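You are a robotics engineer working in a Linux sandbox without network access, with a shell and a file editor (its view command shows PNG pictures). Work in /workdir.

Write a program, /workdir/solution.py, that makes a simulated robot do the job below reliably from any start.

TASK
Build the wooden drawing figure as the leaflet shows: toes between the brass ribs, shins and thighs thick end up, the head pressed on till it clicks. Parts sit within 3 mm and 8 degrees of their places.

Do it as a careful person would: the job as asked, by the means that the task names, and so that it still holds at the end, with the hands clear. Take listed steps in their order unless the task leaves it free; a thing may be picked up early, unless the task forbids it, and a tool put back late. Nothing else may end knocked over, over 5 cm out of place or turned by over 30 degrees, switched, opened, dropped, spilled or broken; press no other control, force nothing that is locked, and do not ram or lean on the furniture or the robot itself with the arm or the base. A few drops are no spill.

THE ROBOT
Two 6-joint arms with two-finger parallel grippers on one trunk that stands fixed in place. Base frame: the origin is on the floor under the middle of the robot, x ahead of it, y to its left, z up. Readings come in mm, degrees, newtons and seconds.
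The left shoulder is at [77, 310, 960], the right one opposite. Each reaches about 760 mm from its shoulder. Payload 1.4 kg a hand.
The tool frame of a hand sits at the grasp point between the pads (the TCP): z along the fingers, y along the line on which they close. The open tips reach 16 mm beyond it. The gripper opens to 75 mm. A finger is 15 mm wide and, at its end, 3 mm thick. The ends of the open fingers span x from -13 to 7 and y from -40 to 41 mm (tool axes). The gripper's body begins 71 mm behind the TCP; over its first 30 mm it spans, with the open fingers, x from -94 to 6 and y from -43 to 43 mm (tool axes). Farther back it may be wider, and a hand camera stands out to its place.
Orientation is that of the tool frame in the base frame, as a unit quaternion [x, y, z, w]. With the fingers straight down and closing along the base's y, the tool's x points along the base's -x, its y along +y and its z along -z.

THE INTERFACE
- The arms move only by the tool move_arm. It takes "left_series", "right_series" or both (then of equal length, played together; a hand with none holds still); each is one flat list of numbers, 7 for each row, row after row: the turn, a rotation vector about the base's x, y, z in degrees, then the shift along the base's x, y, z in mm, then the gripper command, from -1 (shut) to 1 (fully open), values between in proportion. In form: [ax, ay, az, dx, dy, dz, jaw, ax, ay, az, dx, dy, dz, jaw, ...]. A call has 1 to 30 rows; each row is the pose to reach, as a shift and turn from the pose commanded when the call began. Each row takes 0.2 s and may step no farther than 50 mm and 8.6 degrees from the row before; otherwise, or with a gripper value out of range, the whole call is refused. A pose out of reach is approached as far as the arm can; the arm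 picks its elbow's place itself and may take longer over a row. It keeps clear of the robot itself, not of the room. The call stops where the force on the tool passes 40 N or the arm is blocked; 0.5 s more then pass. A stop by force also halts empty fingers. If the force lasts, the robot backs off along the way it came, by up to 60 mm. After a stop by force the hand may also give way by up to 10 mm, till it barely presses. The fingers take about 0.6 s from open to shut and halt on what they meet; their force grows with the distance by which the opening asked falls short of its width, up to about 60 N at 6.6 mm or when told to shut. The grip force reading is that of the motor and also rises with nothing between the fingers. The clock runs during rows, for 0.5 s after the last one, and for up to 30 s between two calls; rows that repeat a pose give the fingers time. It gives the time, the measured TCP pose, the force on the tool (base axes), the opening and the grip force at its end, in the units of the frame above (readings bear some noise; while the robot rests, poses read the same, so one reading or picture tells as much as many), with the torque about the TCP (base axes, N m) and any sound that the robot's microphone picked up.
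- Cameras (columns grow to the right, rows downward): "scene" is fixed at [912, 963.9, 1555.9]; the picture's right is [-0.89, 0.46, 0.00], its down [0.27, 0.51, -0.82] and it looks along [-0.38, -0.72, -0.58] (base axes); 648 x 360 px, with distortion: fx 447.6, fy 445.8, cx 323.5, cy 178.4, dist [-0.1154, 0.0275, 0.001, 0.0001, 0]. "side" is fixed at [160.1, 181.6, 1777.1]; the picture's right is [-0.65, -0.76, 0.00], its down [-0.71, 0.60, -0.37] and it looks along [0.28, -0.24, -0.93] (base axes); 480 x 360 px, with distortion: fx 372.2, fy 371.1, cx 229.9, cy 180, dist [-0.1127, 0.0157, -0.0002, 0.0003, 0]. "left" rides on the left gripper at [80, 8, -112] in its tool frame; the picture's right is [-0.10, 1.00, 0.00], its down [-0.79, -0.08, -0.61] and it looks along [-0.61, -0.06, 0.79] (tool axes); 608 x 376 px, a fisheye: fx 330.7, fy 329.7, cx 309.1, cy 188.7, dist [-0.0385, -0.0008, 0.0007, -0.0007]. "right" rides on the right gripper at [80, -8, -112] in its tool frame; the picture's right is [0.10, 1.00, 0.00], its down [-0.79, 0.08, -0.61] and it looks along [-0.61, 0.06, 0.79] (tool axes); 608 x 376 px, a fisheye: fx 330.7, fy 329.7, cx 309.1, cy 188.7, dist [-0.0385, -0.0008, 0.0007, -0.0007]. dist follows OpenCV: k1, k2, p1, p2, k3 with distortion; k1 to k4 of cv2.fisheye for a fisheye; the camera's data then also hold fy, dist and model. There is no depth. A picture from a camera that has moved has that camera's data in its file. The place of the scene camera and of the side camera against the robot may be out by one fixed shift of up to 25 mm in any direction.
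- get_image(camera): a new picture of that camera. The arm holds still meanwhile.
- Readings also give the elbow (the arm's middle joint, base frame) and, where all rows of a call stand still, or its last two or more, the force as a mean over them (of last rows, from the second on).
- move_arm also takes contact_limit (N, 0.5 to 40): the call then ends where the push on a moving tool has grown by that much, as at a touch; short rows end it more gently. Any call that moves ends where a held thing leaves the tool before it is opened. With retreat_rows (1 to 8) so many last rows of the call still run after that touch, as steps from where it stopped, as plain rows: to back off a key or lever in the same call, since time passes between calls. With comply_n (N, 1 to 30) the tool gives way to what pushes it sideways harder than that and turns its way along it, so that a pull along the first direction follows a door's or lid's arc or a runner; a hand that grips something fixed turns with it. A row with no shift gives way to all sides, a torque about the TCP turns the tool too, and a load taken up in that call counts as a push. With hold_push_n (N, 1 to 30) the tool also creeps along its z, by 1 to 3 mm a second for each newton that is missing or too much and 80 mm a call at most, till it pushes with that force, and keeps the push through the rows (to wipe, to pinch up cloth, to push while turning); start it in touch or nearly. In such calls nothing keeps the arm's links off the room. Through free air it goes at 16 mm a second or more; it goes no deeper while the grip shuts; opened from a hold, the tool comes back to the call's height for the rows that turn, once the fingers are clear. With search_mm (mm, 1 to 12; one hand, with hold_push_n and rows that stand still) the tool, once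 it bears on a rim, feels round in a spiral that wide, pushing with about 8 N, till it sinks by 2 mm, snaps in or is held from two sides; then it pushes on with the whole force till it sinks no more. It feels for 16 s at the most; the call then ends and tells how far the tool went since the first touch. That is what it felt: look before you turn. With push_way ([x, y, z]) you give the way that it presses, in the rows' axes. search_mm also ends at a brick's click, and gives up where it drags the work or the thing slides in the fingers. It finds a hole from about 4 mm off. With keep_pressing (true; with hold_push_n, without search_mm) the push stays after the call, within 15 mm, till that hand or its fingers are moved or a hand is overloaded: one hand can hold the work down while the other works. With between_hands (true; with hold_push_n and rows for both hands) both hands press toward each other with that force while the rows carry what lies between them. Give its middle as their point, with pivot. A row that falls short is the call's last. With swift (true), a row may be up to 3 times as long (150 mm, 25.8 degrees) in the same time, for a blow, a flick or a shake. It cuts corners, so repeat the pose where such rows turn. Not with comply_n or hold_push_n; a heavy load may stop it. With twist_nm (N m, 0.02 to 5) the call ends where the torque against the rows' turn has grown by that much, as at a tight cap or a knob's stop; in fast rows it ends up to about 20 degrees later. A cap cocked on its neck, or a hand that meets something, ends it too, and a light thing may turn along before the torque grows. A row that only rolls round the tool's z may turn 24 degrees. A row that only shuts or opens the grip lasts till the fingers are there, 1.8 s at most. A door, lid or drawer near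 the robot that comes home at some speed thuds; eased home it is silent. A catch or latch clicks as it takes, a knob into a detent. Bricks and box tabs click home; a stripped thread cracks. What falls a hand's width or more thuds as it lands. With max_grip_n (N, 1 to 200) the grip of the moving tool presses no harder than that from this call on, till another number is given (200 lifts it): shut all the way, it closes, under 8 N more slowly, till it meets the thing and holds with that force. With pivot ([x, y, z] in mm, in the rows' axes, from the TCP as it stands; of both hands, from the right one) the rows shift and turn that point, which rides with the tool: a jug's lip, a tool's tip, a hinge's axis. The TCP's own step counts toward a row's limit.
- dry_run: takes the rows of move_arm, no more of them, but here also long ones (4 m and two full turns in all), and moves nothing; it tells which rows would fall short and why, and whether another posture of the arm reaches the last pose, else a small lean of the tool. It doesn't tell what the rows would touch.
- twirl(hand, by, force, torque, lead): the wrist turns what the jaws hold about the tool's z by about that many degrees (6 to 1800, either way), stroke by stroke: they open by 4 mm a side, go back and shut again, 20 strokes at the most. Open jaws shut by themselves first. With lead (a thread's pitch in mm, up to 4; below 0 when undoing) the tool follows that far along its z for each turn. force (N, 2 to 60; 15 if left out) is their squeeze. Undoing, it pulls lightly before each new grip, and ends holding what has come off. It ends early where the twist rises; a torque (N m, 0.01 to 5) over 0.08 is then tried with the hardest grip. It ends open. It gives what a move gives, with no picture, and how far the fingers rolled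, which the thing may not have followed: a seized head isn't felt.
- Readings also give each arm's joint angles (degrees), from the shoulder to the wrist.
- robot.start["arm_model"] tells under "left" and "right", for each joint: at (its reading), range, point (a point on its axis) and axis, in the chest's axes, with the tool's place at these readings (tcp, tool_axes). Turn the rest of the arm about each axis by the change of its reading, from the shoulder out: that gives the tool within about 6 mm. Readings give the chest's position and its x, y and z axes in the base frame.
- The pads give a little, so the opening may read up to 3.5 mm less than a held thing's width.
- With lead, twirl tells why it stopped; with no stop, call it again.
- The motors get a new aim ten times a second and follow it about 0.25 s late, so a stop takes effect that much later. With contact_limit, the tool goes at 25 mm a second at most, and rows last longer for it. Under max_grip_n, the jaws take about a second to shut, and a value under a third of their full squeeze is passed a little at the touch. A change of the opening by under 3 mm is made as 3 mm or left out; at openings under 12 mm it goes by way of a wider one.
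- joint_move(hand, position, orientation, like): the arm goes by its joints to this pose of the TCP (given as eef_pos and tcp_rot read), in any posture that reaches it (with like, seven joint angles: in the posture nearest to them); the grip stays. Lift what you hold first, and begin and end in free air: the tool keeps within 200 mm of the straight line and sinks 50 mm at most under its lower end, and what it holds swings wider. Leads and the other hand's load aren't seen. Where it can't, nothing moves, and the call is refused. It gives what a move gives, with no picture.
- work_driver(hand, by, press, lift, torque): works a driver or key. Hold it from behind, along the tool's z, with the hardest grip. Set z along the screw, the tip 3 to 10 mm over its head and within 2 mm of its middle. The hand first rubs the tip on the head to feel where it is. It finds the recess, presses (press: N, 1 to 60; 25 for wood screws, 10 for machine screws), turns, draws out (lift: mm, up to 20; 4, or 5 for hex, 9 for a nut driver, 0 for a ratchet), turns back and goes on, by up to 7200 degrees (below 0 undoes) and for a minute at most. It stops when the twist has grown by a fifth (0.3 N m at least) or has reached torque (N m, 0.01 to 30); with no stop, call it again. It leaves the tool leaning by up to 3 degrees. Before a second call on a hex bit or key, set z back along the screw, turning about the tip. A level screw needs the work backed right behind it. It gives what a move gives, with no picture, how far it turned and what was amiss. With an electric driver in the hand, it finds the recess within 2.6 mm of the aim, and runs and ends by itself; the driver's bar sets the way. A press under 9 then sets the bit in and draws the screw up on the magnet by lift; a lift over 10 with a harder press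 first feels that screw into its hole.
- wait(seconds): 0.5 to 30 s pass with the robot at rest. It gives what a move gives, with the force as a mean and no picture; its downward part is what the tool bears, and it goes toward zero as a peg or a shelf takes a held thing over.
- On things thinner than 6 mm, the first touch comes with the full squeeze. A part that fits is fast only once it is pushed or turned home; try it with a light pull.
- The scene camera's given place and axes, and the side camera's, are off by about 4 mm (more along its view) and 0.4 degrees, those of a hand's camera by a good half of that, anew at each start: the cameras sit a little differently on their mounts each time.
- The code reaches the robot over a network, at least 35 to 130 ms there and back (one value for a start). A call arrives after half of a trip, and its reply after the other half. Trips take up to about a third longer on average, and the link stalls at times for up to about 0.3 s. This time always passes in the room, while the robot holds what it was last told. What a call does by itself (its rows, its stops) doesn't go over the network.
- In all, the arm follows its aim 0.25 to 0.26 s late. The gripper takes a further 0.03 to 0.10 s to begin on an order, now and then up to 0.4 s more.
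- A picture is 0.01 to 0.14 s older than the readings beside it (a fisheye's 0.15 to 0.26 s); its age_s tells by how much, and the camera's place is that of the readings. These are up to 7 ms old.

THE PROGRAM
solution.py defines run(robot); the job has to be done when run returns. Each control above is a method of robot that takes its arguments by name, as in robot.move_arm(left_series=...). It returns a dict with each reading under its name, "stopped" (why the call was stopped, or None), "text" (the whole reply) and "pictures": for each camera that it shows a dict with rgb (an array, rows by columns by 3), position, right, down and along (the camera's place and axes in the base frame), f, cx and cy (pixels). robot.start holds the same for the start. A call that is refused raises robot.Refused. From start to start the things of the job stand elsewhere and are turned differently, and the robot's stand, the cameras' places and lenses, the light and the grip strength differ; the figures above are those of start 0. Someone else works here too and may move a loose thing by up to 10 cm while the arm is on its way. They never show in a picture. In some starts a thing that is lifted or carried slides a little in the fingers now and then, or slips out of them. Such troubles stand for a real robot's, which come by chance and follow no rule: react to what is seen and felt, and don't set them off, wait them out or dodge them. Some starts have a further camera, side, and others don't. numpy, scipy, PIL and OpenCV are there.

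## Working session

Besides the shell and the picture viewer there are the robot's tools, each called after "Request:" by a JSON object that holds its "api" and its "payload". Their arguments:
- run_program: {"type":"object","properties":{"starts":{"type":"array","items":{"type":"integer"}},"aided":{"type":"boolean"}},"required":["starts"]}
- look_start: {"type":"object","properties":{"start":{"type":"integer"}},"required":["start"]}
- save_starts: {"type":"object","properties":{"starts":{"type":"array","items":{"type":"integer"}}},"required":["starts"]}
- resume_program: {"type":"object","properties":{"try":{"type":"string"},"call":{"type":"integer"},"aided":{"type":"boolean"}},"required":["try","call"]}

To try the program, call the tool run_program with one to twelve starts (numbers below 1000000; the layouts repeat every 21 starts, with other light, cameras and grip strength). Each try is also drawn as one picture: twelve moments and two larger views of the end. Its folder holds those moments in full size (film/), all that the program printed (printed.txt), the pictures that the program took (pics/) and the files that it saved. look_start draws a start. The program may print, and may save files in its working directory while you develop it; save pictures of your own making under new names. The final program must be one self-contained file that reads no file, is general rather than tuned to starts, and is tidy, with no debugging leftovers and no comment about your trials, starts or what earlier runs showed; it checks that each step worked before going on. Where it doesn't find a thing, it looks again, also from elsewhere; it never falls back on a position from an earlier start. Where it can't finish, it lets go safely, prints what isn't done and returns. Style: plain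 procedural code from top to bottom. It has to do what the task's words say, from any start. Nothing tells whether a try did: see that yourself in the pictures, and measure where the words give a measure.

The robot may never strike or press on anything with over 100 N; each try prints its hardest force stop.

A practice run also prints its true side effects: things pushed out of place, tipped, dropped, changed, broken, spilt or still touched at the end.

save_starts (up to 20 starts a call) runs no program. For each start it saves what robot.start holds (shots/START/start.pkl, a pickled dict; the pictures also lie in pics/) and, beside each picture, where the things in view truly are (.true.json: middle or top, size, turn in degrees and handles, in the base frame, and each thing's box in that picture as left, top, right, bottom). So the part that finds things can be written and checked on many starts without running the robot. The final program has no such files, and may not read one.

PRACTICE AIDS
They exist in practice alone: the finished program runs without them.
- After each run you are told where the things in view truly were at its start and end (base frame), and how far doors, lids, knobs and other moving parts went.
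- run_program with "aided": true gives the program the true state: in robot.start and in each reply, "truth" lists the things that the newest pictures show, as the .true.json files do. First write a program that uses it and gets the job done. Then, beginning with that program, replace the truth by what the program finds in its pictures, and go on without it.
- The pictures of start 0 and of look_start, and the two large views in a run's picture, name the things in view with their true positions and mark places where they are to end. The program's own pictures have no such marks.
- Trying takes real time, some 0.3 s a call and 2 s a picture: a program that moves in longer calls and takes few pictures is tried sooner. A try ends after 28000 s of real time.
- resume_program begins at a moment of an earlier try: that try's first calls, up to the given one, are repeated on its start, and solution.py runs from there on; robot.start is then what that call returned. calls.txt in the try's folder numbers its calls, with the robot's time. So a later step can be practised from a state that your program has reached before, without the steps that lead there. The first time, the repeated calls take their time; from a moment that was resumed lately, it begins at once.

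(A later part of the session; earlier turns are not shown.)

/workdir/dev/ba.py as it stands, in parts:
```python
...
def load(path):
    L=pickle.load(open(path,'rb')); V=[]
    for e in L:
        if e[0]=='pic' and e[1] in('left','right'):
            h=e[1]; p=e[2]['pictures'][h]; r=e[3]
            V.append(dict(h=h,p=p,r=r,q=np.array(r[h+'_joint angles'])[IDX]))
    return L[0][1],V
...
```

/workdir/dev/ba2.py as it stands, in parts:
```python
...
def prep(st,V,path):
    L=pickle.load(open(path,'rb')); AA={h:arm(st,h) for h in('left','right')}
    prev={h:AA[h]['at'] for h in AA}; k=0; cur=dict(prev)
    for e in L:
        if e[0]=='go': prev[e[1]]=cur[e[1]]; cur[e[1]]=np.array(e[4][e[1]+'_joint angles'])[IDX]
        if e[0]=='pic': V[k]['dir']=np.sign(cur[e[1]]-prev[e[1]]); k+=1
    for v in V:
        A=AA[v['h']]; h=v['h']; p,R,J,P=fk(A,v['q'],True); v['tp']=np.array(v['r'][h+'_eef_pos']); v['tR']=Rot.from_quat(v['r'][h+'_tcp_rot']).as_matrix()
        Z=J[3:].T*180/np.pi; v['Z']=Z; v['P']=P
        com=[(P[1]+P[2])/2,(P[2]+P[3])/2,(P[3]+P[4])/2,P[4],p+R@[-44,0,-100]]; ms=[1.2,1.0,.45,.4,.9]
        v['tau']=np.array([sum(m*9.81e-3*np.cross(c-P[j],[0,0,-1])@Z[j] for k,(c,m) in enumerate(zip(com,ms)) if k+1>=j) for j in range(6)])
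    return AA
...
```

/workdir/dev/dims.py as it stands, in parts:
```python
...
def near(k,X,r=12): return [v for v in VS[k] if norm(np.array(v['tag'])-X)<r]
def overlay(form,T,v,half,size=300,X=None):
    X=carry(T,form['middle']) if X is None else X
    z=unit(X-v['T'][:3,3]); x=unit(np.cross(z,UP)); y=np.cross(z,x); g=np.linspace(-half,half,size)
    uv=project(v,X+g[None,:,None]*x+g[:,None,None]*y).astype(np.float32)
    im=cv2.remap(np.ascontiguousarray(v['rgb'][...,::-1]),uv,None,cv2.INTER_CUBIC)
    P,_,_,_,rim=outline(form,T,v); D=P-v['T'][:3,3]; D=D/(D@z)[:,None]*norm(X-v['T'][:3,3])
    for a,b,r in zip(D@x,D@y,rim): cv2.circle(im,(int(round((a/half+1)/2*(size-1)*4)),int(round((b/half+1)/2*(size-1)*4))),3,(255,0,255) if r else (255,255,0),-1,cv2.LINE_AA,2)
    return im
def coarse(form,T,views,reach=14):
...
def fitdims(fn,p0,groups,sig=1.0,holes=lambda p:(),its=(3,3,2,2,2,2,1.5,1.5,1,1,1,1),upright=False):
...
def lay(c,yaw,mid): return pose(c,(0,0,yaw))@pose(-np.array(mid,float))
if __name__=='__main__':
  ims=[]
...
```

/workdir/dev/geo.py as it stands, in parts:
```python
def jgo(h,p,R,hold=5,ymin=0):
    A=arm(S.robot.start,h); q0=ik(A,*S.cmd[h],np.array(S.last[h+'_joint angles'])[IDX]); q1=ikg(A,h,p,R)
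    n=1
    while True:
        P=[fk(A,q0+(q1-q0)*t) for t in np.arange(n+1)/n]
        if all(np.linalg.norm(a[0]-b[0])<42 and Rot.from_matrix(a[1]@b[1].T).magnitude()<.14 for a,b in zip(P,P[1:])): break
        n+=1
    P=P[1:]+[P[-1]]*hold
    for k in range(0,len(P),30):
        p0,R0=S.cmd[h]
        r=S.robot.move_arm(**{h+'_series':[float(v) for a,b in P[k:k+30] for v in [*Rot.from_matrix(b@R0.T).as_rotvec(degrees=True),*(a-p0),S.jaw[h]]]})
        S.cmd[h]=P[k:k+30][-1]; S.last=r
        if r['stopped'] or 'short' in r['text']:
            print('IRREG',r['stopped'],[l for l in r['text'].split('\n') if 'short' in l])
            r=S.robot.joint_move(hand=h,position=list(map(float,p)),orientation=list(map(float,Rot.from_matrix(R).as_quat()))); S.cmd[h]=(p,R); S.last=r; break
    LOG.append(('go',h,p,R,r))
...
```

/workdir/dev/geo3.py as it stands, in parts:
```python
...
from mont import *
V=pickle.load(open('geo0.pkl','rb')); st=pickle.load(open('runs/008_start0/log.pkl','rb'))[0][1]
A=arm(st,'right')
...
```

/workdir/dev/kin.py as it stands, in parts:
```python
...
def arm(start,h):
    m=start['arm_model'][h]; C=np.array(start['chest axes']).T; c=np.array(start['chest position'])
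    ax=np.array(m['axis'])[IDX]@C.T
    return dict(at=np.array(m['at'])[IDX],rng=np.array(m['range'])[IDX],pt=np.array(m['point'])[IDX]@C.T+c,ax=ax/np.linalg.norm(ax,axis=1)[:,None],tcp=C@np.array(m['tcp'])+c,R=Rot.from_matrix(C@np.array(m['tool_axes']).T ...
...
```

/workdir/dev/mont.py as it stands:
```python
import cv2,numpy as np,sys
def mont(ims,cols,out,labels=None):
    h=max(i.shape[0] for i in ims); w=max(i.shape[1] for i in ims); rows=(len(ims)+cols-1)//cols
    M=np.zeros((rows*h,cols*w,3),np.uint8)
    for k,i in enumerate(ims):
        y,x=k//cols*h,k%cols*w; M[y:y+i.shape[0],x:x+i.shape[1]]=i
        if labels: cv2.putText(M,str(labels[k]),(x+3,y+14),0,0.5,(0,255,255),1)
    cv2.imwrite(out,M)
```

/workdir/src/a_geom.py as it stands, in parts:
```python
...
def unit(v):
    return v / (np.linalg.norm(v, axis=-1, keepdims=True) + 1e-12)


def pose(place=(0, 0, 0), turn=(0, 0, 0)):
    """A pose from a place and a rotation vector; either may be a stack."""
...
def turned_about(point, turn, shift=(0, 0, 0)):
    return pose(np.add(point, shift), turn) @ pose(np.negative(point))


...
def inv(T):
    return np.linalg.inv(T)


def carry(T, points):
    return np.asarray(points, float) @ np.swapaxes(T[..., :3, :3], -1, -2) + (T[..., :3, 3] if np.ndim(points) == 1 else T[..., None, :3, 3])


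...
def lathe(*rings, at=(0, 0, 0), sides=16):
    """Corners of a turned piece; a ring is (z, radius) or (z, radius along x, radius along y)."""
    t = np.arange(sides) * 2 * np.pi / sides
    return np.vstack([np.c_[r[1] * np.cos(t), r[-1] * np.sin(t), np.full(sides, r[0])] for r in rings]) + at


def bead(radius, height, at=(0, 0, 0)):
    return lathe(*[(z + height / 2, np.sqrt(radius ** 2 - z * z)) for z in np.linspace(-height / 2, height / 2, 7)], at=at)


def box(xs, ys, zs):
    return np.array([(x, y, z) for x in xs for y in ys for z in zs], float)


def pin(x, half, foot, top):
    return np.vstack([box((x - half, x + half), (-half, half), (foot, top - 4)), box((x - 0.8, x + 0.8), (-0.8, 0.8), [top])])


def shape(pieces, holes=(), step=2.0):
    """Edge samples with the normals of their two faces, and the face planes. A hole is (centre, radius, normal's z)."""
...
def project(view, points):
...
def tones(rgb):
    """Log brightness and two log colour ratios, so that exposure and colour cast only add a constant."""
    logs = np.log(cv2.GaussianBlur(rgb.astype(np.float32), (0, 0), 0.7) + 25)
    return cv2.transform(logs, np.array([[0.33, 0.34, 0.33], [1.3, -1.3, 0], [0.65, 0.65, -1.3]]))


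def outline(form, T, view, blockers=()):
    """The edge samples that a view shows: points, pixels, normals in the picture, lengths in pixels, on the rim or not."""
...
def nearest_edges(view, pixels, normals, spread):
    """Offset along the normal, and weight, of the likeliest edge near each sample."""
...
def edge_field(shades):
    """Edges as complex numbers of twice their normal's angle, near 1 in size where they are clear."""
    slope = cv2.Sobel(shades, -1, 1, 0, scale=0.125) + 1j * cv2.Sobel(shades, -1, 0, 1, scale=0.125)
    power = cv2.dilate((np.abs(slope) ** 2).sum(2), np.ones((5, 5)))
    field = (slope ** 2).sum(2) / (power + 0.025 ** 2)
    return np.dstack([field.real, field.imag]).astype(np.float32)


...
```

View /workdir/pics/a.png

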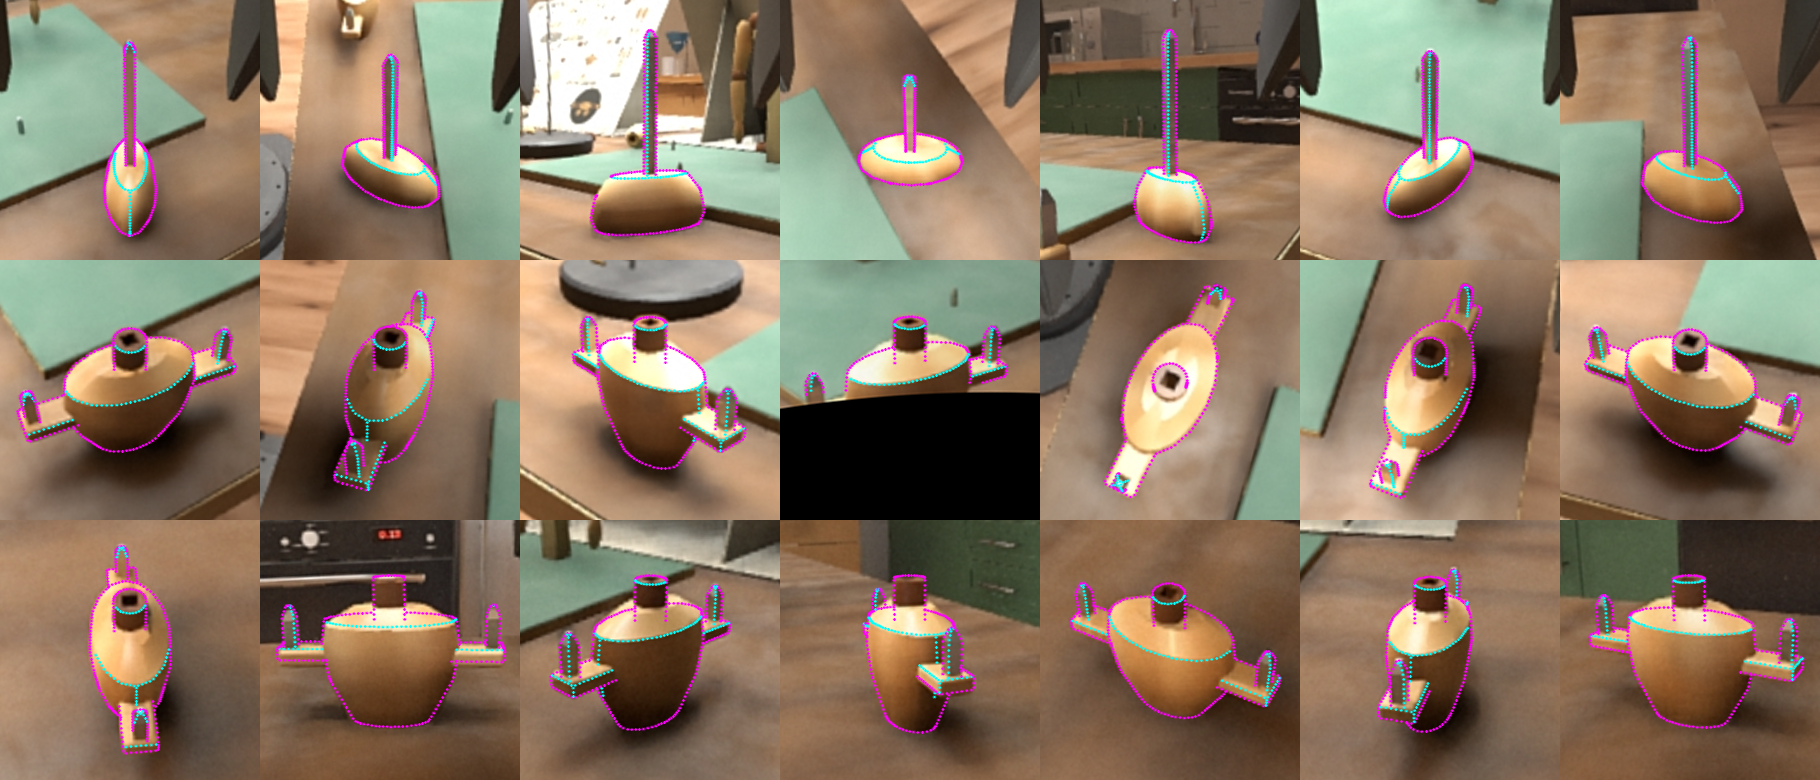

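```bash
cd /workdir/dev && cat > dims2.py <<'EOF'
from dims import *
def chest(p): return [lathe((0,p[0],p[1]),(p[2],p[3],p[4]),(p[5],p[6],p[7]),(p[8],p[9],p[10]),(p[20],p[21],p[22])),lathe((p[8]-1,p[11]),(p[12],p[11]))]+[a for s in(-1,1) for a in(box((s*20,s*p[13]),(-p[14],p[14]),(p[15],p[16])),pin(s*p[17],p[18],p[16]-1,p[19]))]
ims=[]
ims+=fitdims(chest,[16,10,17,25,14.5,31,28,16,42,26.5,15,6,58,45.5,6,26.5,31,41,2.3,48,49,14,9],[(pose((325,-221,730),(0,0,-98)),near('geob0',(325,-221,759))),(pose((483,-495,730),(0,0,172)),near('geob12',(483,-495,759)))],sig=2,upright=1)[0][7:]
def stand(p): return [lathe((0,p[0]),(p[1],p[0]),(p[2],p[3]),sides=32)]+[lathe((p[2]-1,p[4]),(p[5]-p[6],p[4]),(p[5],.6),at=(s*p[7],0,0),sides=8) for s in(-1,1)]+[box((s*x-p[8],s*x+p[8]),(p[9],p[10]),(p[2]-1,p[2]+p[11])) for s in(-1,1) for x in p[12:14]]
V=near('geo0',(477,-92,745))+near('geo0',(477,-92,900))
o,p,Ts,views=fitdims(stand,[65,15,18,62,2,175,4,18,1.2,-33,-19,3,7,29],[(pose((477,-92,730),(0,0,173)),V)],sig=2,upright=1,its=(6,6,5,5,4,4,3,3,2,2,1.5,1.5,1,1))
f=shape(stand(p)); ims+=[overlay(f,Ts[0],v,70,260,carry(Ts[0],(0,0,18))) for k,v in views[:6]]+[o[0]]+[overlay(f,Ts[0],v,35,260,carry(Ts[0],(0,-20,18))) for k,v in views[:6]]+[o[1]]+[overlay(f,Ts[0],v,30,260,carry(Ts[0],(0,0,165))) for k,v in views[6:]]
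mont(ims,7,'../pics/a.png')
b=shape([bead(11,14)])
ims=[overlay(b,pose((543,-324,850)),v,90,360,(543,-350,805)) for v in near('geob0',(540,-355,850))+near('geo0',(540,-355,790))]
mont(ims,5,'../pics/b.png')
EOF
python3 dims2.py
```

```text
[17.2 10.6 16.8 25.8 14.8 29.  28.1 16.3 40.7 26.8 15.4  6.2 57.6 45.1  6.4 25.1 29.7 41.   2.4 46.8 48.2 15.3  8.6] 
    [(array([ 324.7, -217.7,  726.7]), array([ -0. ,   0. , -98.3])), (array([ 485.6, -489.6,  720.8]), array([  1.9,   0. , 172.9]))] shift 1.1
[ 64.6  14.5  17.3  62.3   1.6 173.9   3.2  18.    0.2 -29.3 -16.2   1.9   6.5  28.7] 
    [(array([473.7, -87.8, 722.2]), array([  2.1,   0.5, 173.2]))] shift 1.6
```

View /workdir/pics/a.png

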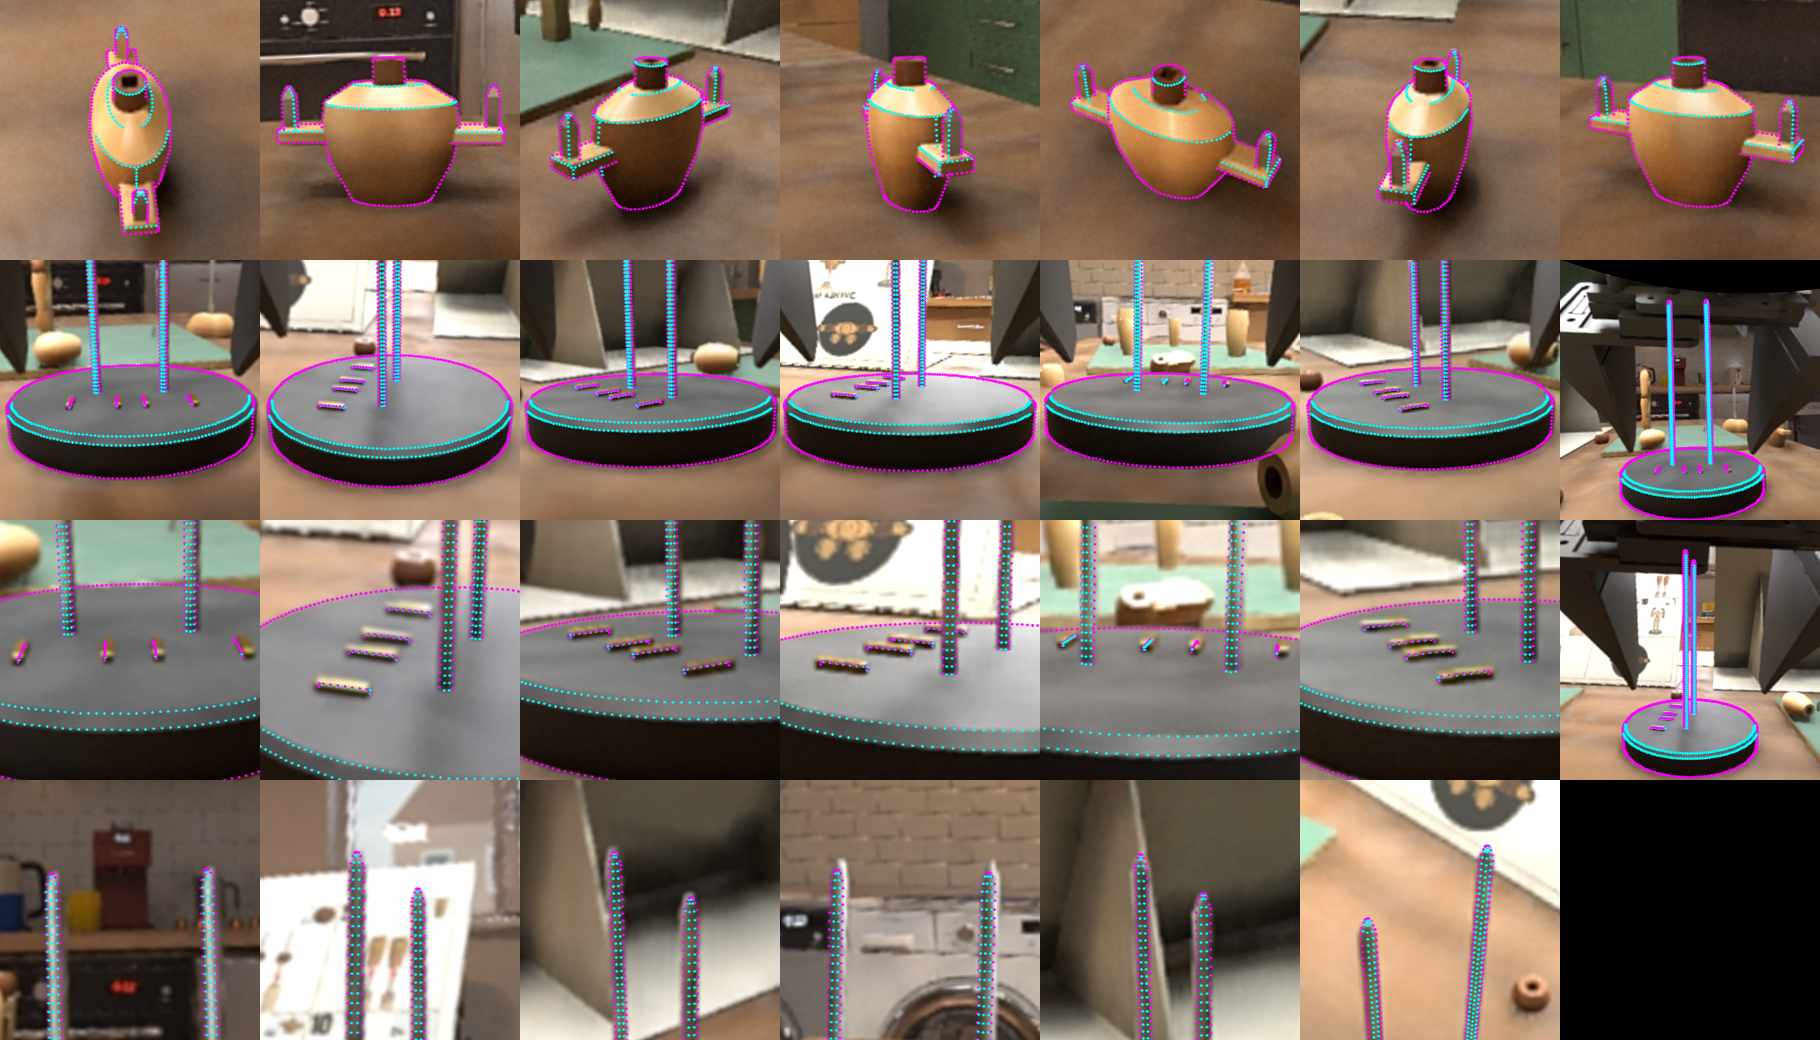

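View /workdir/pics/b.png

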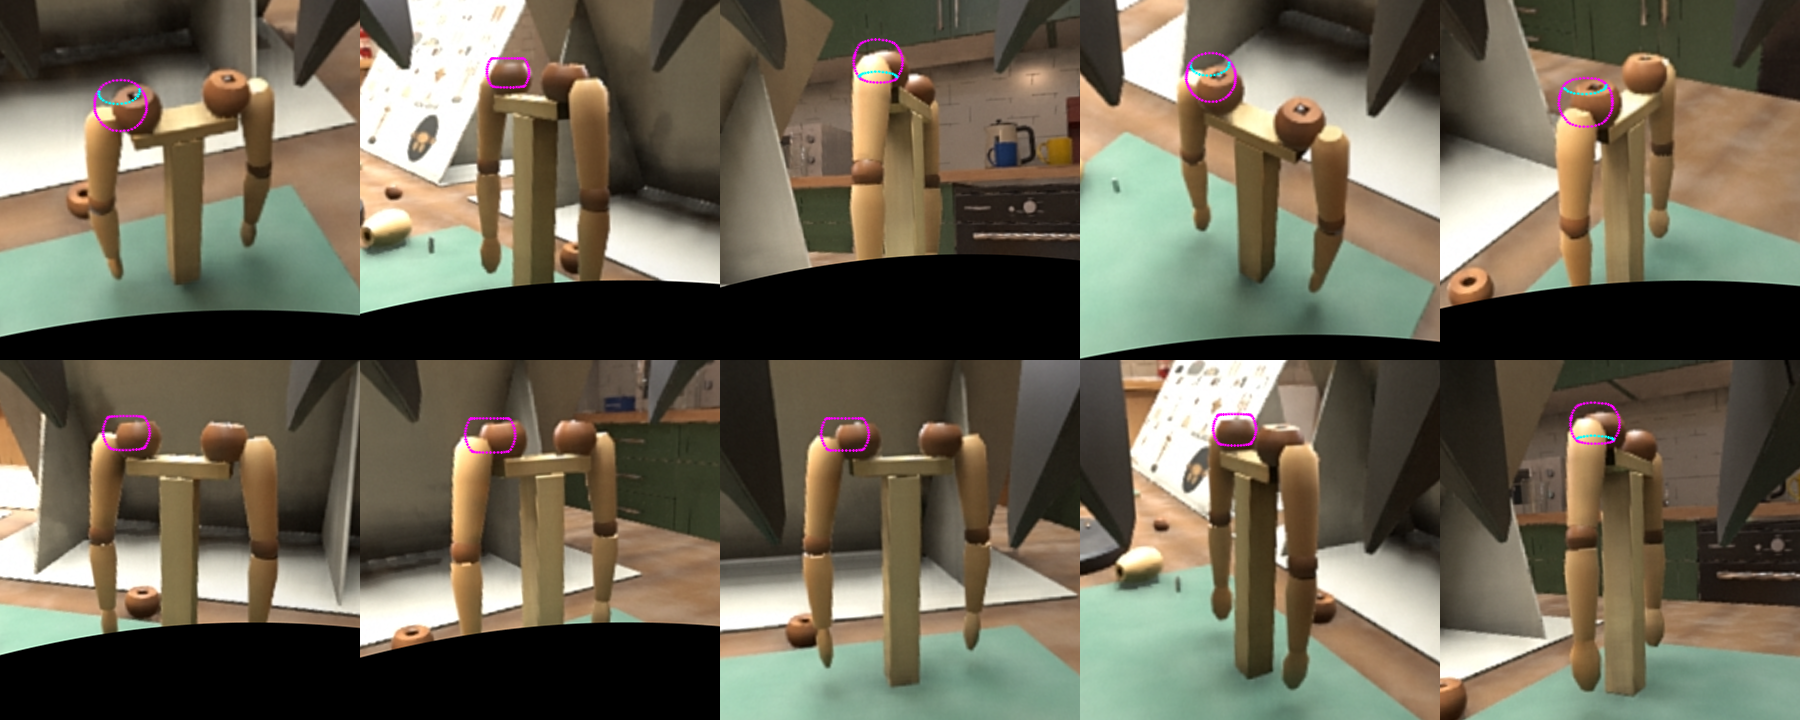

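```bash
cd /workdir/dev && cat > dims3.py <<'EOF'
from dims import *
def ring(z,x,rx,ry): return lathe((z,rx,ry),at=(x,0,0),sides=12)
def arm(p): return [bead(p[0],p[1]),np.vstack([ring(p[2],p[3],p[4],p[4]),ring(p[5],p[6],p[7],p[7]),ring(p[8],p[9],p[10],p[10]),ring(-45,p[11],p[12],p[12])]),
   np.vstack([ring(-45,p[11],p[12],p[12]),ring(-60,p[13],p[14],p[14]),ring(p[15],p[16],p[17],p[17])]),np.vstack([ring(p[15],p[16],p[17],p[17]),ring(p[18],p[19],p[20],p[21]),ring(p[22],p[23],p[24],p[25])])]
def both(p):
    T=pose((p[26],0,p[27]),(0,4,0)); A=[carry(T,a) for a in arm(p)]
    return A+[a*(-1,-1,1) for a in A]+[box((-p[28],p[28]),(-p[29],p[29]),(p[27]-p[30],p[27])),box((-p[31],p[31]),(-p[31],p[31]),(0,p[27]-1))]
p0=[11,15,10,17,4,4,18,8,-10,20,8.5,24,6,25.5,6.5,-85,28,3.3,-94,28.5,3.8,6,-104,29,1.5,2.5,21,116,26,6,7,7]
V=near('geob0',(540,-355,850))+near('geo0',(540,-355,790))
o,p,Ts,views=fitdims(both,p0,[(pose((541,-351,734),(0,0,90)),V[:7]),(pose((536,-351,734),(0,0,90)),V[7:])],sig=2,upright=1,its=(5,5,4,4,3,3,2,2,1.5,1.5,1,1))
f=shape(both(p)); mont([overlay(f,Ts[k],v,75,380) for k,v in views],5,'../pics/b.png')
EOF
python3 dims3.py
```

```text
[  10.6   14.9   10.5   14.8    4.9    4.6   14.9    8.4   -8.5   17.6    8.1   25.2    5.8   25.5    6.6  -82.3   26.5    3.8  -95.1   26.6    3.2    7.  -103.4   26.3    1.2    3.1   19.9  118.
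   23.9    7.2    8.6    7.7] 
    [(array([ 541.7, -350.2,  727.7]), array([ 0.2,  0.3, 90.3])), (array([ 540.8, -350.4,  726.8]), array([ 0.6,  0.9, 90.1]))] shift 1.8
```

View /workdir/pics/b.png

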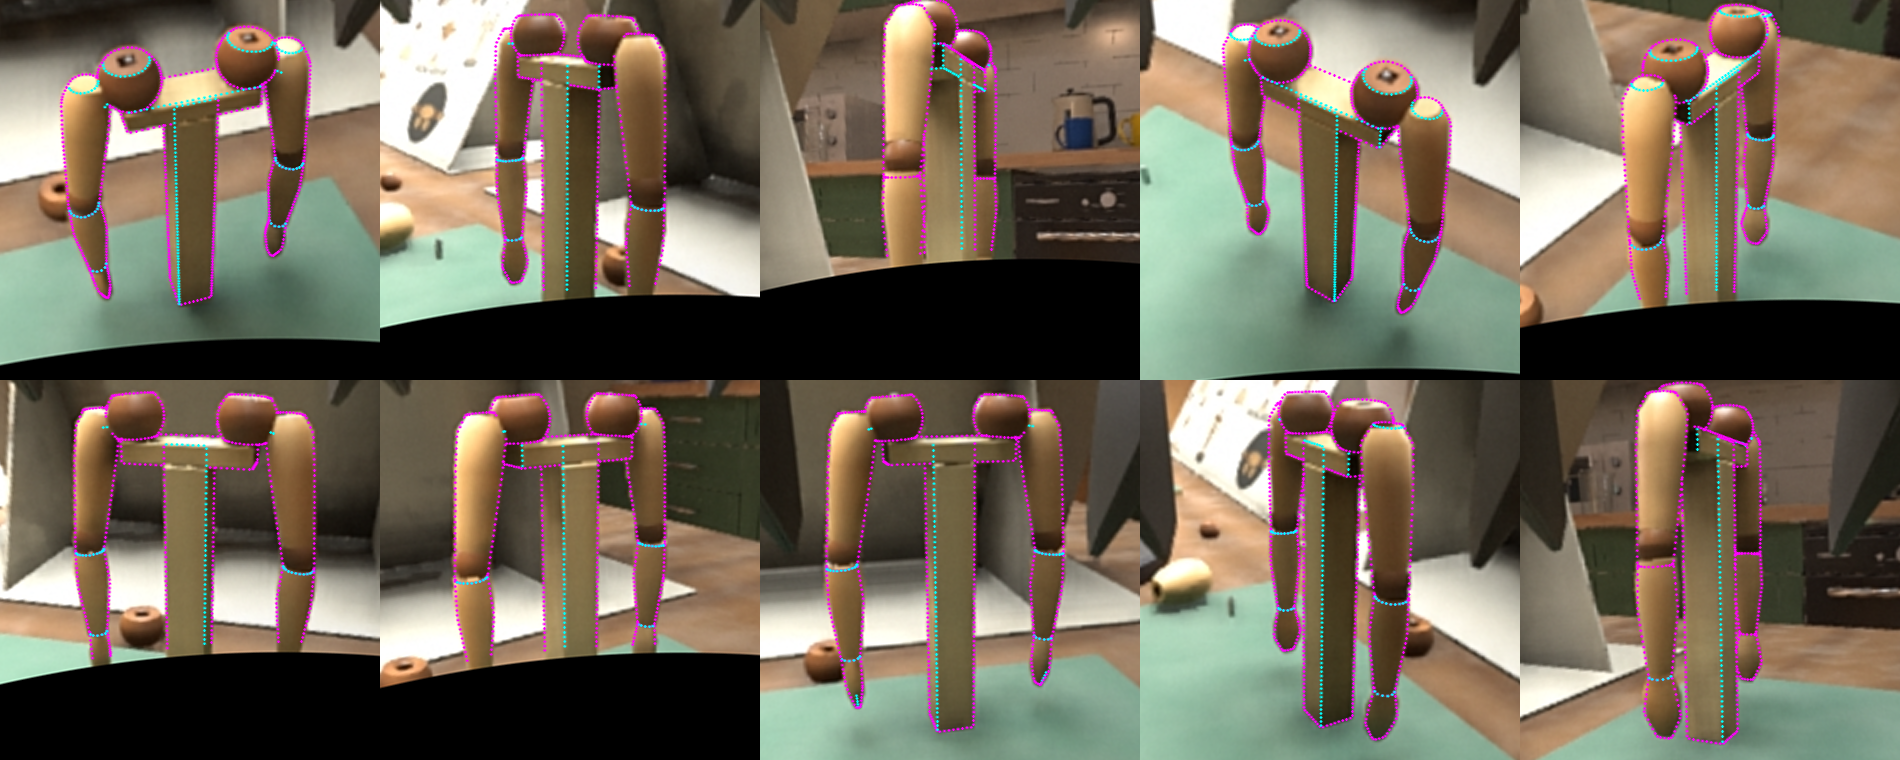

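```bash
cd /workdir/dev && cat > fing.py <<'EOF'
from dims import *
def sview(p,T):
    return dict(T=T,f=np.array([p['f'],p['fy']]),centre=np.array([p['cx'],p['cy']]),dist=p['dist'],rgb=p['rgb'],tones=tones(p['rgb']),edges=edge_field(tones(p['rgb'])))
def campose(p):
    T=np.eye(4); T[:3,:3]=Rotation.from_matrix(np.array([p['right'],p['down'],p['along']]).T).as_matrix(); T[:3,3]=p['position']; return T
def tcp(r,h):
    T=np.eye(4); T[:3,:3]=Rotation.from_quat(r[h+'_tcp_rot']).as_matrix(); T[:3,3]=r[h+'_eef_pos']; return T
if __name__=='__main__':
  ims=[]
  for h in('left','right'):
    M=[]
    for s in range(40):
        d=pickle.load(open(f'../shots/{s}/start.pkl','rb')); M.append(inv(tcp(d,h))@campose(d['pictures'][h]))
    M=np.array(M); np.set_printoptions(precision=4); print(M.mean(0),M.std(0).max(0))
  print(d['pictures']['left']['right'],d['pictures']['left']['position'],d['left_tcp_rot'],d['pictures']['left'].keys()); print(d['arm_model'],d['chest axes'])
  V=pickle.load(open('geo0.pkl','rb'))
  for h in('left','right'):
    A=np.array([v['p']['rgb'] for v in V if v['h']==h]).astype(np.float32); A/=A.mean((1,2,3),keepdims=True); m=np.median(A,0); ims.append(cv2.resize(np.clip((m[...,::-1]/2)**.6*255,0,255).astype(np.uint8),None,fx=1.5,fy=1.5,interpolation=cv2.INTER_CUBIC))
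  mont(ims,2,'../pics/a.png')
EOF
python3 fing.py
```

```text
[[  -0.0973   -0.7871   -0.6091   79.6061]
 [   0.9953   -0.0769   -0.0595    7.8186]
 [  -0.       -0.612     0.7908 -112.3374]
 [   0.        0.        0.        1.    ]] [0.0013 0.0011 0.0014 0.4863]
[[   0.0975   -0.7871   -0.6091   79.257 ]
 [   0.9952    0.077     0.0598   -7.6826]
 [  -0.0002   -0.612     0.7909 -111.5365]
 [   0.        0.        0.        1.    ]] [0.0013 0.0012 0.0013 0.9628]
[0.0899 0.9957 0.0217] [ 130.4  517.3 1119.4] [-0.003, 1.0, 0.012, -0.004] dict_keys(['position', 'right', 'down', 'along', 'f', 'cx', 'cy', 'fy', 'dist', 'model', 'age_s', 'rgb'])
{'left': {'at': [-47.06, 2.95, 0.0, 95.67, 80.75, 91.18, -46.69], 'range': [[-148.0, 173.0], [-88.0, 118.0], [0.0, 0.0], [2.0, 175.0], [-88.0, 88.0], [2.0, 178.0], [-118.0, 118.0]], 'point': [[60.0, 300.0, -40.9], [73.6, 314.6, 0.0], [73.6, 314.6, 0.0], [82.9, 324.6, 263.7], [254.1, 508.5, 286.2], [281.5, 538.0, 212.7], [254.3, 509.9, 177.0]], 'axis': [[0.0, 0.0, -1.0], [-0.7321, 0.6813, 0.0], [0.0, 0.0, 0.0], [-0.7321, 0.6813, 0.0], [-0.7321, 0.6813, 0.0], [0.6812, 0.732, 0.011], [0.0075, -0.022, 0.9997]], 'slides': [False, False, False, False, False, False, False], 'tcp': [209.3, 512.5, 46.3], 'tool_axes': [[-1.0, -0.0066, 0.0074], [-0.0064, 0.9997, 0.0221], [-0.0075, 0.022, -0.9997]]}, 'right': {'at': [-19.76, 6.36, 0.0, 95.59, 78.59, 90.78, -19.5], 'range': [[-148.0, 173.0], [-88.0, 118.0], [0.0, 0.0], [2.0, 175.0], [-88.0, 88.0], [2.0, 178.0], [-118.0, 118.0]], 'point': [[60.0, -300.0, -40.9], [78.8, -306.7, 0.0], [78.8, -306.7, 0.0], [106.4, -316.6, 262.4], [343.6, -401.9, 270.3], [380.1, -415.0, 196.0], [342.5, -402.0, 161.0]], 'axis': [[0.0, 0.0, 1.0], [0.3381, 0.9411, 0.0], [0.0, 0.0, 0.0], [0.3381, 0.9411, 0.0], [0.3381, 0.9411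, 0.0], [-0.9411, 0.3381, 0.0095], [-0.0135, -0.0096, -0.9999]], 'slides': [False, False, False, False, False, False, False], 'tcp': [296.7, -403.1, 30.7], 'tool_axes': [[-0.9999, 0.0046, 0.0135], [0.0045, 0.9999, -0.0097], [-0.0135, -0.0096, -0.9999]]}} [[1.0, -0.0004, 0.0], [0.0004, 1.0, 0.0], [0.0, 0.0, 1.0]]
```

View /workdir/pics/a.png

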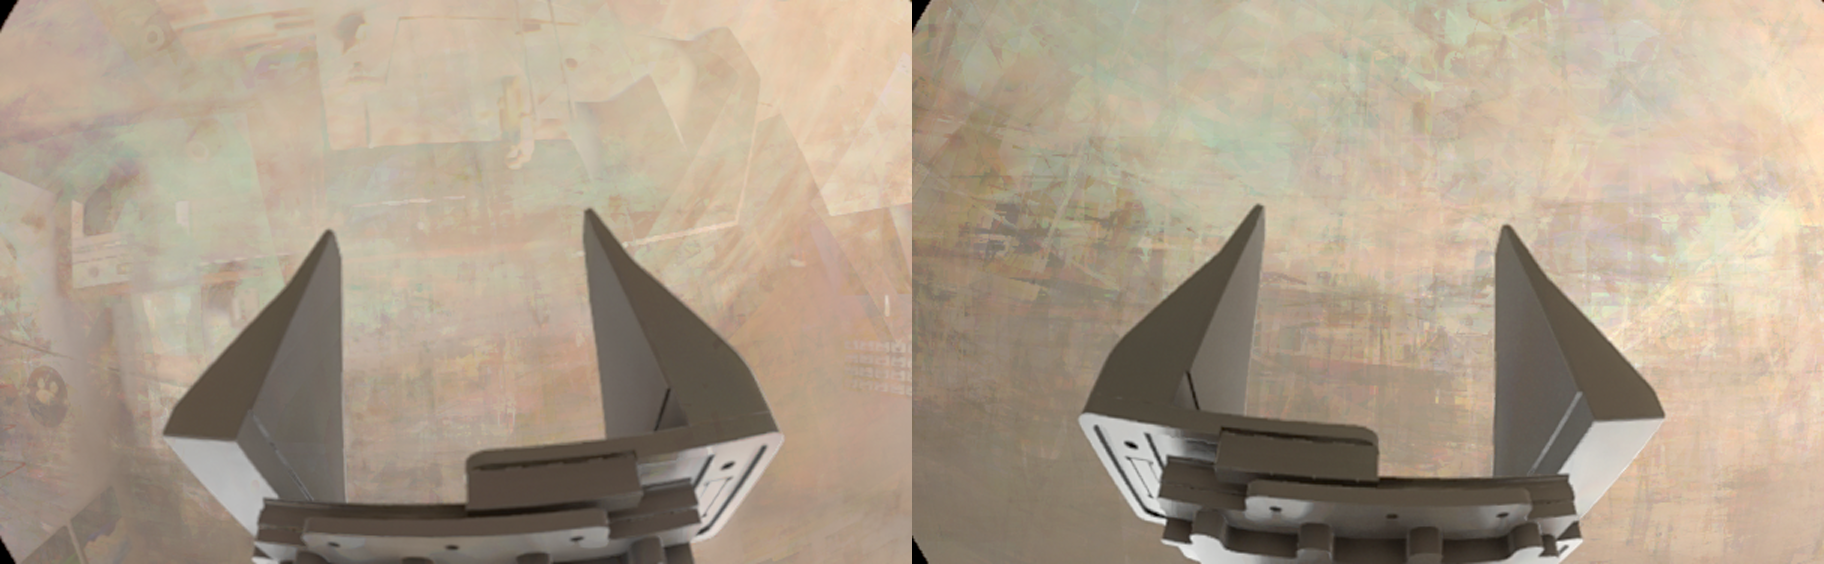

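```bash
cd /workdir/dev && cat > fing2.py <<'EOF'
from fing import *
from scipy.spatial import cKDTree
def station(z,xf,xb,t,tf): return np.array([(xb,0,z),(xb,t,z),(xf,0,z),(xf,tf,z)])
def finger(p):
    S=[station(p[0],p[1],p[2],p[3],p[3]),station(8,p[4],p[5],p[6],p[6]*.8),station(-8,p[7],p[8],p[9],p[9]*.6),station(-28,p[10],p[11],p[12],p[12]*.5),station(-50,p[13],p[14],p[15],p[15]*.5)]
    return [np.vstack(S[i:i+2]) for i in range(4)]
def fn(p,w=74.9):
    A=[a+(0,w/2,0) for a in finger(p)]; return A+[a*(1,-1,1) for a in A]
views=[]
for s in range(40):
    d=pickle.load(open(f'../shots/{s}/start.pkl','rb'))
    for h,g in(('left',1),('right',-1)):
        M=inv(tcp(d,h))@campose(d['pictures'][h]); M[:3,3]=(80,8*g,-112); views.append(sview(d['pictures'][h],M))
p0=np.array([16,-3,5,2,-9,6,4,-21,6,7,-42,6,13,-75,6,20.]); p=p0.copy(); n=len(p); X=np.zeros((len(views),6))
form=shape(fn(p))
for m,v in enumerate(views):
    T,sh=coarse(form,np.eye(4),[v],reach=6); X[m,:3]=T[:3,3]*1
    d=unit(v['T'][:3,3]); X[m,:3]-=0*d*(d@X[m,:3])
for it,sp in enumerate((4,4,3,3,2,2,2,1.5,1.5,1,1,1,1,1)):
    pcs=fn(p); form=shape(pcs); E=form['ends']; off=np.cumsum([0]+[len(a) for a in pcs]); I=np.array([[off[k]+i,off[k]+j] for k,i,j,t in E]); t=np.array([e[3] for e in E])[:,None]
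    pts=lambda q:(lambda V:V[I[:,0]]*(1-t)+V[I[:,1]]*t)(np.vstack(fn(q)))
    dP=np.stack([(pts(p+np.eye(n)[i]*.01)-form['points'])/.01 for i in range(n)],-1); tree=cKDTree(form['points'])
    N=n+6*len(views); H=np.zeros((N,N)); g=np.zeros(N); res=[]
    for m,v in enumerate(views):
        c=v['T'][:3,3]; T=turned_about(c,X[m,3:],X[m,:3]); P,uv,nr,ln,rim=outline(form,T,v); idx=tree.query(carry(inv(T),P))[1]
        o,w=nearest_edges(v,uv,nr,sp); w=w*np.minimum(ln,4)/2*(np.abs(form['along'][idx,2])>.1)+0; w[np.abs(form['points'][idx,2]-p[0])<.1]=2; w*=uv[:,1]<270; w*=np.where(rim,1,.3); res.append(np.sqrt((w*o*o).sum()/w.sum()))
        G=np.stack([((project(v,P+.01*e)-uv)*nr).sum(1)/.01 for e in np.eye(3)],1)
        J=np.zeros((len(P),N)); J[:,:n]=np.einsum('ni,nij->nj',G@T[:3,:3],dP[idx]); J[:,n+6*m:n+6*m+6]=np.c_[G,np.cross(P-c,G)*np.pi/180]
        H+=J.T@(J*w[:,None]); g+=J.T@(w*o)
    pr=np.r_[np.full(n,.5),np.tile([.2,.2,.2,20,20,20],len(views))]; d=np.linalg.solve(H+np.diag(pr),g-pr*np.r_[p-p0,X.ravel()]); p+=d[:n]; X+=d[n:].reshape(-1,6)
np.set_printoptions(precision=2); print(p,np.mean(res),np.max(res)); L=X[::2];R=X[1::2]
for A,v in((L,views[0]),(R,views[1])): print(np.median(A,0),A.std(0),(A[:,:3]@v['T'][:3,:3]).std(0))
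print(X[:12])
form=shape(fn(p)); mont([overlay(form,turned_about(v['T'][:3,3],x[3:],x[:3]),v,60,450,np.array([0,0,-15.])) for v,x in list(zip(views,X))[:4]],4,'../pics/a.png')
EOF
python3 fing2.py
```

```text
[ 18.96  -3.72   6.45   2.43 -14.08   7.02   4.02 -24.82   7.88   5.88 -37.1   10.09  11.43 -75.    12.02  18.38] 0.2774116571959832 0.7291610232554417
[ 0.98  1.07 -5.2   0.39 -0.03  0.05] [2.16 1.28 2.4  0.13 0.17 0.11] [1.24 1.33 2.96]
[-0.27 -1.1  -2.83 -0.25 -0.07 -0.08] [1.83 1.66 2.82 0.23 0.15 0.22] [1.64 1.57 2.98]
[[ 1.68 -0.22 -6.36  0.38 -0.09  0.27]
 [-1.05  0.85  0.66 -0.33  0.19 -0.27]
 [ 3.32  1.81 -7.24  0.09  0.33  0.24]
 [ 1.61 -1.68 -4.31 -0.24  0.11 -0.03]
 [-1.29 -1.4  -0.77  0.49 -0.26  0.01]
 [-0.33  1.3  -2.85 -0.1   0.03 -0.16]
 [-0.75  0.16 -5.83  0.45 -0.02  0.02]
 [-0.99 -1.12 -4.87  0.05 -0.01 -0.14]
 [ 3.31  0.34 -7.7   0.32  0.28  0.11]
 [-1.2  -0.89 -0.67 -0.32  0.01  0.05]
 [-0.48  1.75 -5.74  0.4  -0.19  0.12]
 [-1.59 -1.32 -3.93 -0.33 -0.14 -0.01]]
```

View /workdir/pics/a.png

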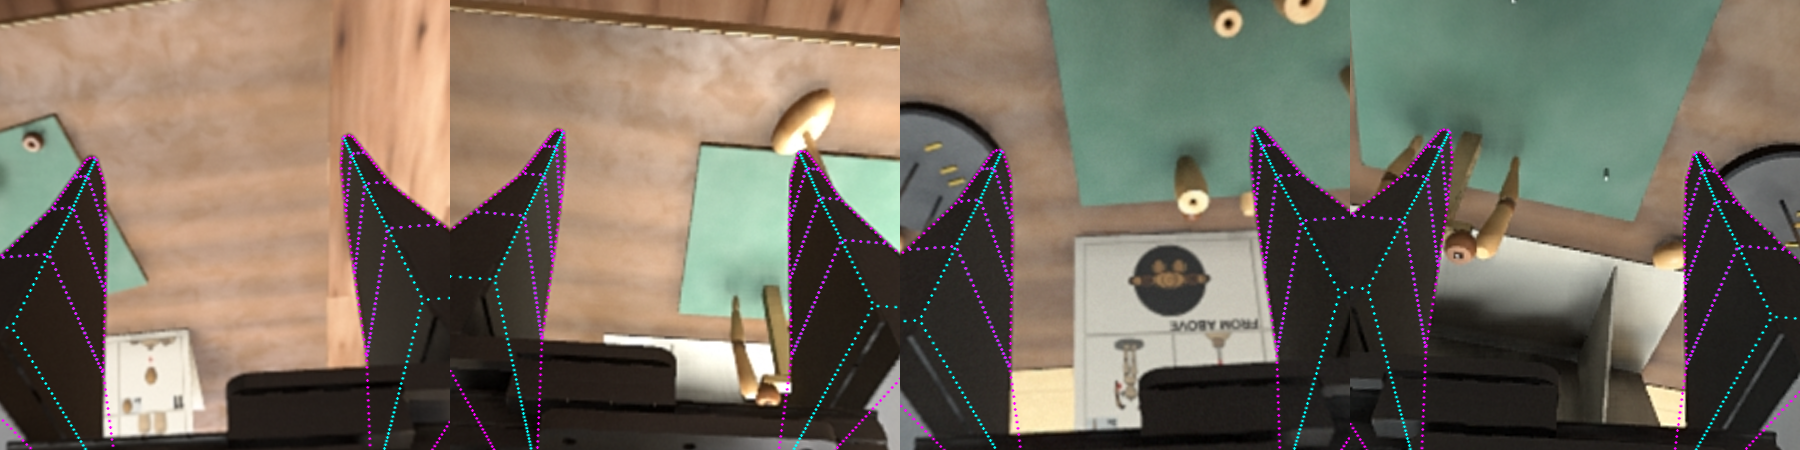

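```bash
cd /workdir/dev && sed -i 's/    pr=np.r_\[np.full(n,.5),np.tile(\[.2,.2,.2,20,20,20\],len(views))\]; d=/    pr=np.r_[np.full(n,.5),np.tile([.2,.2,.2,200,200,200],len(views))]\n    for k in range(12):\n        a=np.zeros(N); a[n+k::12]=1; H+=10*np.outer(a,a); g-=10*a*(a[n:]@X.ravel())\n    d=/' fing2.py && sed -i 's/for it,sp in enumerate((4,4,3,3,2,2,2,1.5,1.5,1,1,1,1,1))/X-=np.tile(X.reshape(-1,12).mean(0),40).reshape(-1,6)*0\nfor it,sp in enumerate((4,4,3,3,2,2,2,1.5,1.5,1,1,1,1,1))/' fing2.py && python3 fing2.py; python3 - <<'EOF'
import pickle,numpy as np,sys
from fing import *
np.set_printoptions(precision=2)
L=pickle.load(open('../runs/009_start0/log.pkl','rb'))
for h in('left','right'):
    M=np.array([(inv(tcp(e[3],h))@campose(e[2]['pictures'][h]))[:3,3] for e in L if e[0]=='pic' and e[1]==h]); print(M.mean(0),M.std(0))
g=[e for e in L if e[0]=='go'][5][4]; print(g['text']); print(g.keys())
p=[e for e in L if e[0]=='pic'][5][2]; print(p['text'],p['taken'])
import glob
for f in glob.glob('../runs/*/printed.txt'):
    for l in open(f):
        if 'IRREG' in l or 'short' in l: print(f,l[:400])
EOF
```

```text
[ 14.49  -2.97   7.08   2.32  -9.68   7.77   3.21 -21.55   7.49   5.78 -33.62  10.35   9.94 -74.95  10.66  19.02] 0.44418673645669227 1.1688271677163642
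[ 0.14  0.19 -0.47  0.04  0.05 -0.08] [2.37 1.39 2.37 0.07 0.04 0.04] [1.36 1.53 3.01]
[-0.41 -0.2   0.45  0.   -0.05  0.06] [2.3  2.07 3.02 0.07 0.03 0.04] [2.15 1.39 3.48]
[[ 0.77 -1.5  -1.79 -0.    0.03 -0.01]
 [-1.05  2.12  4.69  0.02  0.    0.06]
 [ 2.95  0.92 -2.21 -0.14  0.11  0.02]
 [ 1.42 -1.   -0.24 -0.   -0.02  0.09]
 [-2.57 -2.4   3.63  0.08  0.01 -0.08]
 [-0.6   2.06  1.1   0.1  -0.03  0.02]
 [-1.64 -0.8  -1.15  0.07  0.05 -0.09]
 [-1.29 -0.66 -1.09  0.14 -0.03  0.01]
 [ 2.85 -0.61 -2.74 -0.    0.11 -0.05]
 [-1.5  -0.21  3.22 -0.05 -0.04  0.13]
 [-1.6   0.69 -1.24  0.05  0.01 -0.07]
 [-2.11 -0.61 -0.14 -0.06 -0.07  0.1 ]]
[  79.54    7.29 -112.33] [0.29 0.29 0.13]
[  79.93   -7.22 -111.91] [0.6  0.52 0.43]
clock: 17.8
left_eef_pos: [310.0, 232.5, 1019.0]
left_tcp_rot: [-0.187, 0.935, 0.031, 0.301]
left_force: [1.4, -2.3, 1.4]
left_mean force: [2.02, -0.62, 1.99]
left_ft_torque: [0.05, 0.06, -0.03]
left_width: 74.9
left_finger_force: 0.1
left_joint angles: [23.1, -21.4, 0.0, 116.2, 56.9, 111.9, 40.1]
left_elbow: [-10.0, 329.9, 1206.1]
right_eef_pos: [227.8, -517.0, 995.2]
right_tcp_rot: [0.437, 0.897, -0.034, 0.064]
right_force: [1.9, -0.4, -0.7]
right_mean force: [0.66, -0.38, -1.11]
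right_ft_torque: [0.03, 0.04, 0.02]
right_width: 74.9
right_finger_force: 0.0
right_joint angles: [-52.1, 2.4, 0.0, 97.8, 71.5, 90.3, -0.2]
right_elbow: [79.1, -325.1, 1224.0]
left joints allow a turn about the tool's z of: [170.0, -80.0]
chest position: [-0.0, -0.0, 960.0]
chest axes: [[1.0, 0.0, 0.0], [0.0, 1.0, 0.0], [0.0, 0.0, 1.0]]
dict_keys(['stopped', 'text', 'clock', 'left_eef_pos', 'left_tcp_rot', 'left_force', 'left_mean force', 'left_ft_torque', 'left_width', 'left_finger_force', 'left_joint angles', 'left_elbow', 'right_eef_pos', 'right_tcp_rot', 'right_force', 'right_mean force', 'right_ft_torque', 'right_width', 'right_finger_force', 'right_joint angles', 'right_elbow', "left joints allow a turn about the tool's z of", 'chest position', 'chest axes', 'truth', 'pictures'])
taken 
../runs/008_start0/printed.txt IRREG None ['left hand out of reach, approached as far as the arm can: row 13 (row 13: joint 4 at its end (1 is at the shoulder); short by 5.0 mm and 3.0 degrees)']

../runs/009_start8/printed.txt IRREG None ['right hand out of reach, approached as far as the arm can: row 9 (row 9: joint 4 at its end (1 is at the shoulder); short by 4.0 mm and 4.0 degrees)']

../runs/009_start8/printed.txt IRREG None ['right hand out of reach, approached as far as the arm can: row 12 (row 12: joint 4 at its end (1 is at the shoulder); short by 5.0 mm and 4.0 degrees)']

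../runs/009_start0/printed.txt IRREG None ['right hand out of reach, approached as far as the arm can: row 7 (row 7: joint 4 at its end (1 is at the shoulder); short by 3.0 mm and 4.0 degrees)']

../runs/004_start0/printed.txt left hand out of reach, approached as far as the arm can: row 4 (row 4: joint 4 at its end (1 is at the shoulder); short by 17.0 mm and 0.0 degrees)
```

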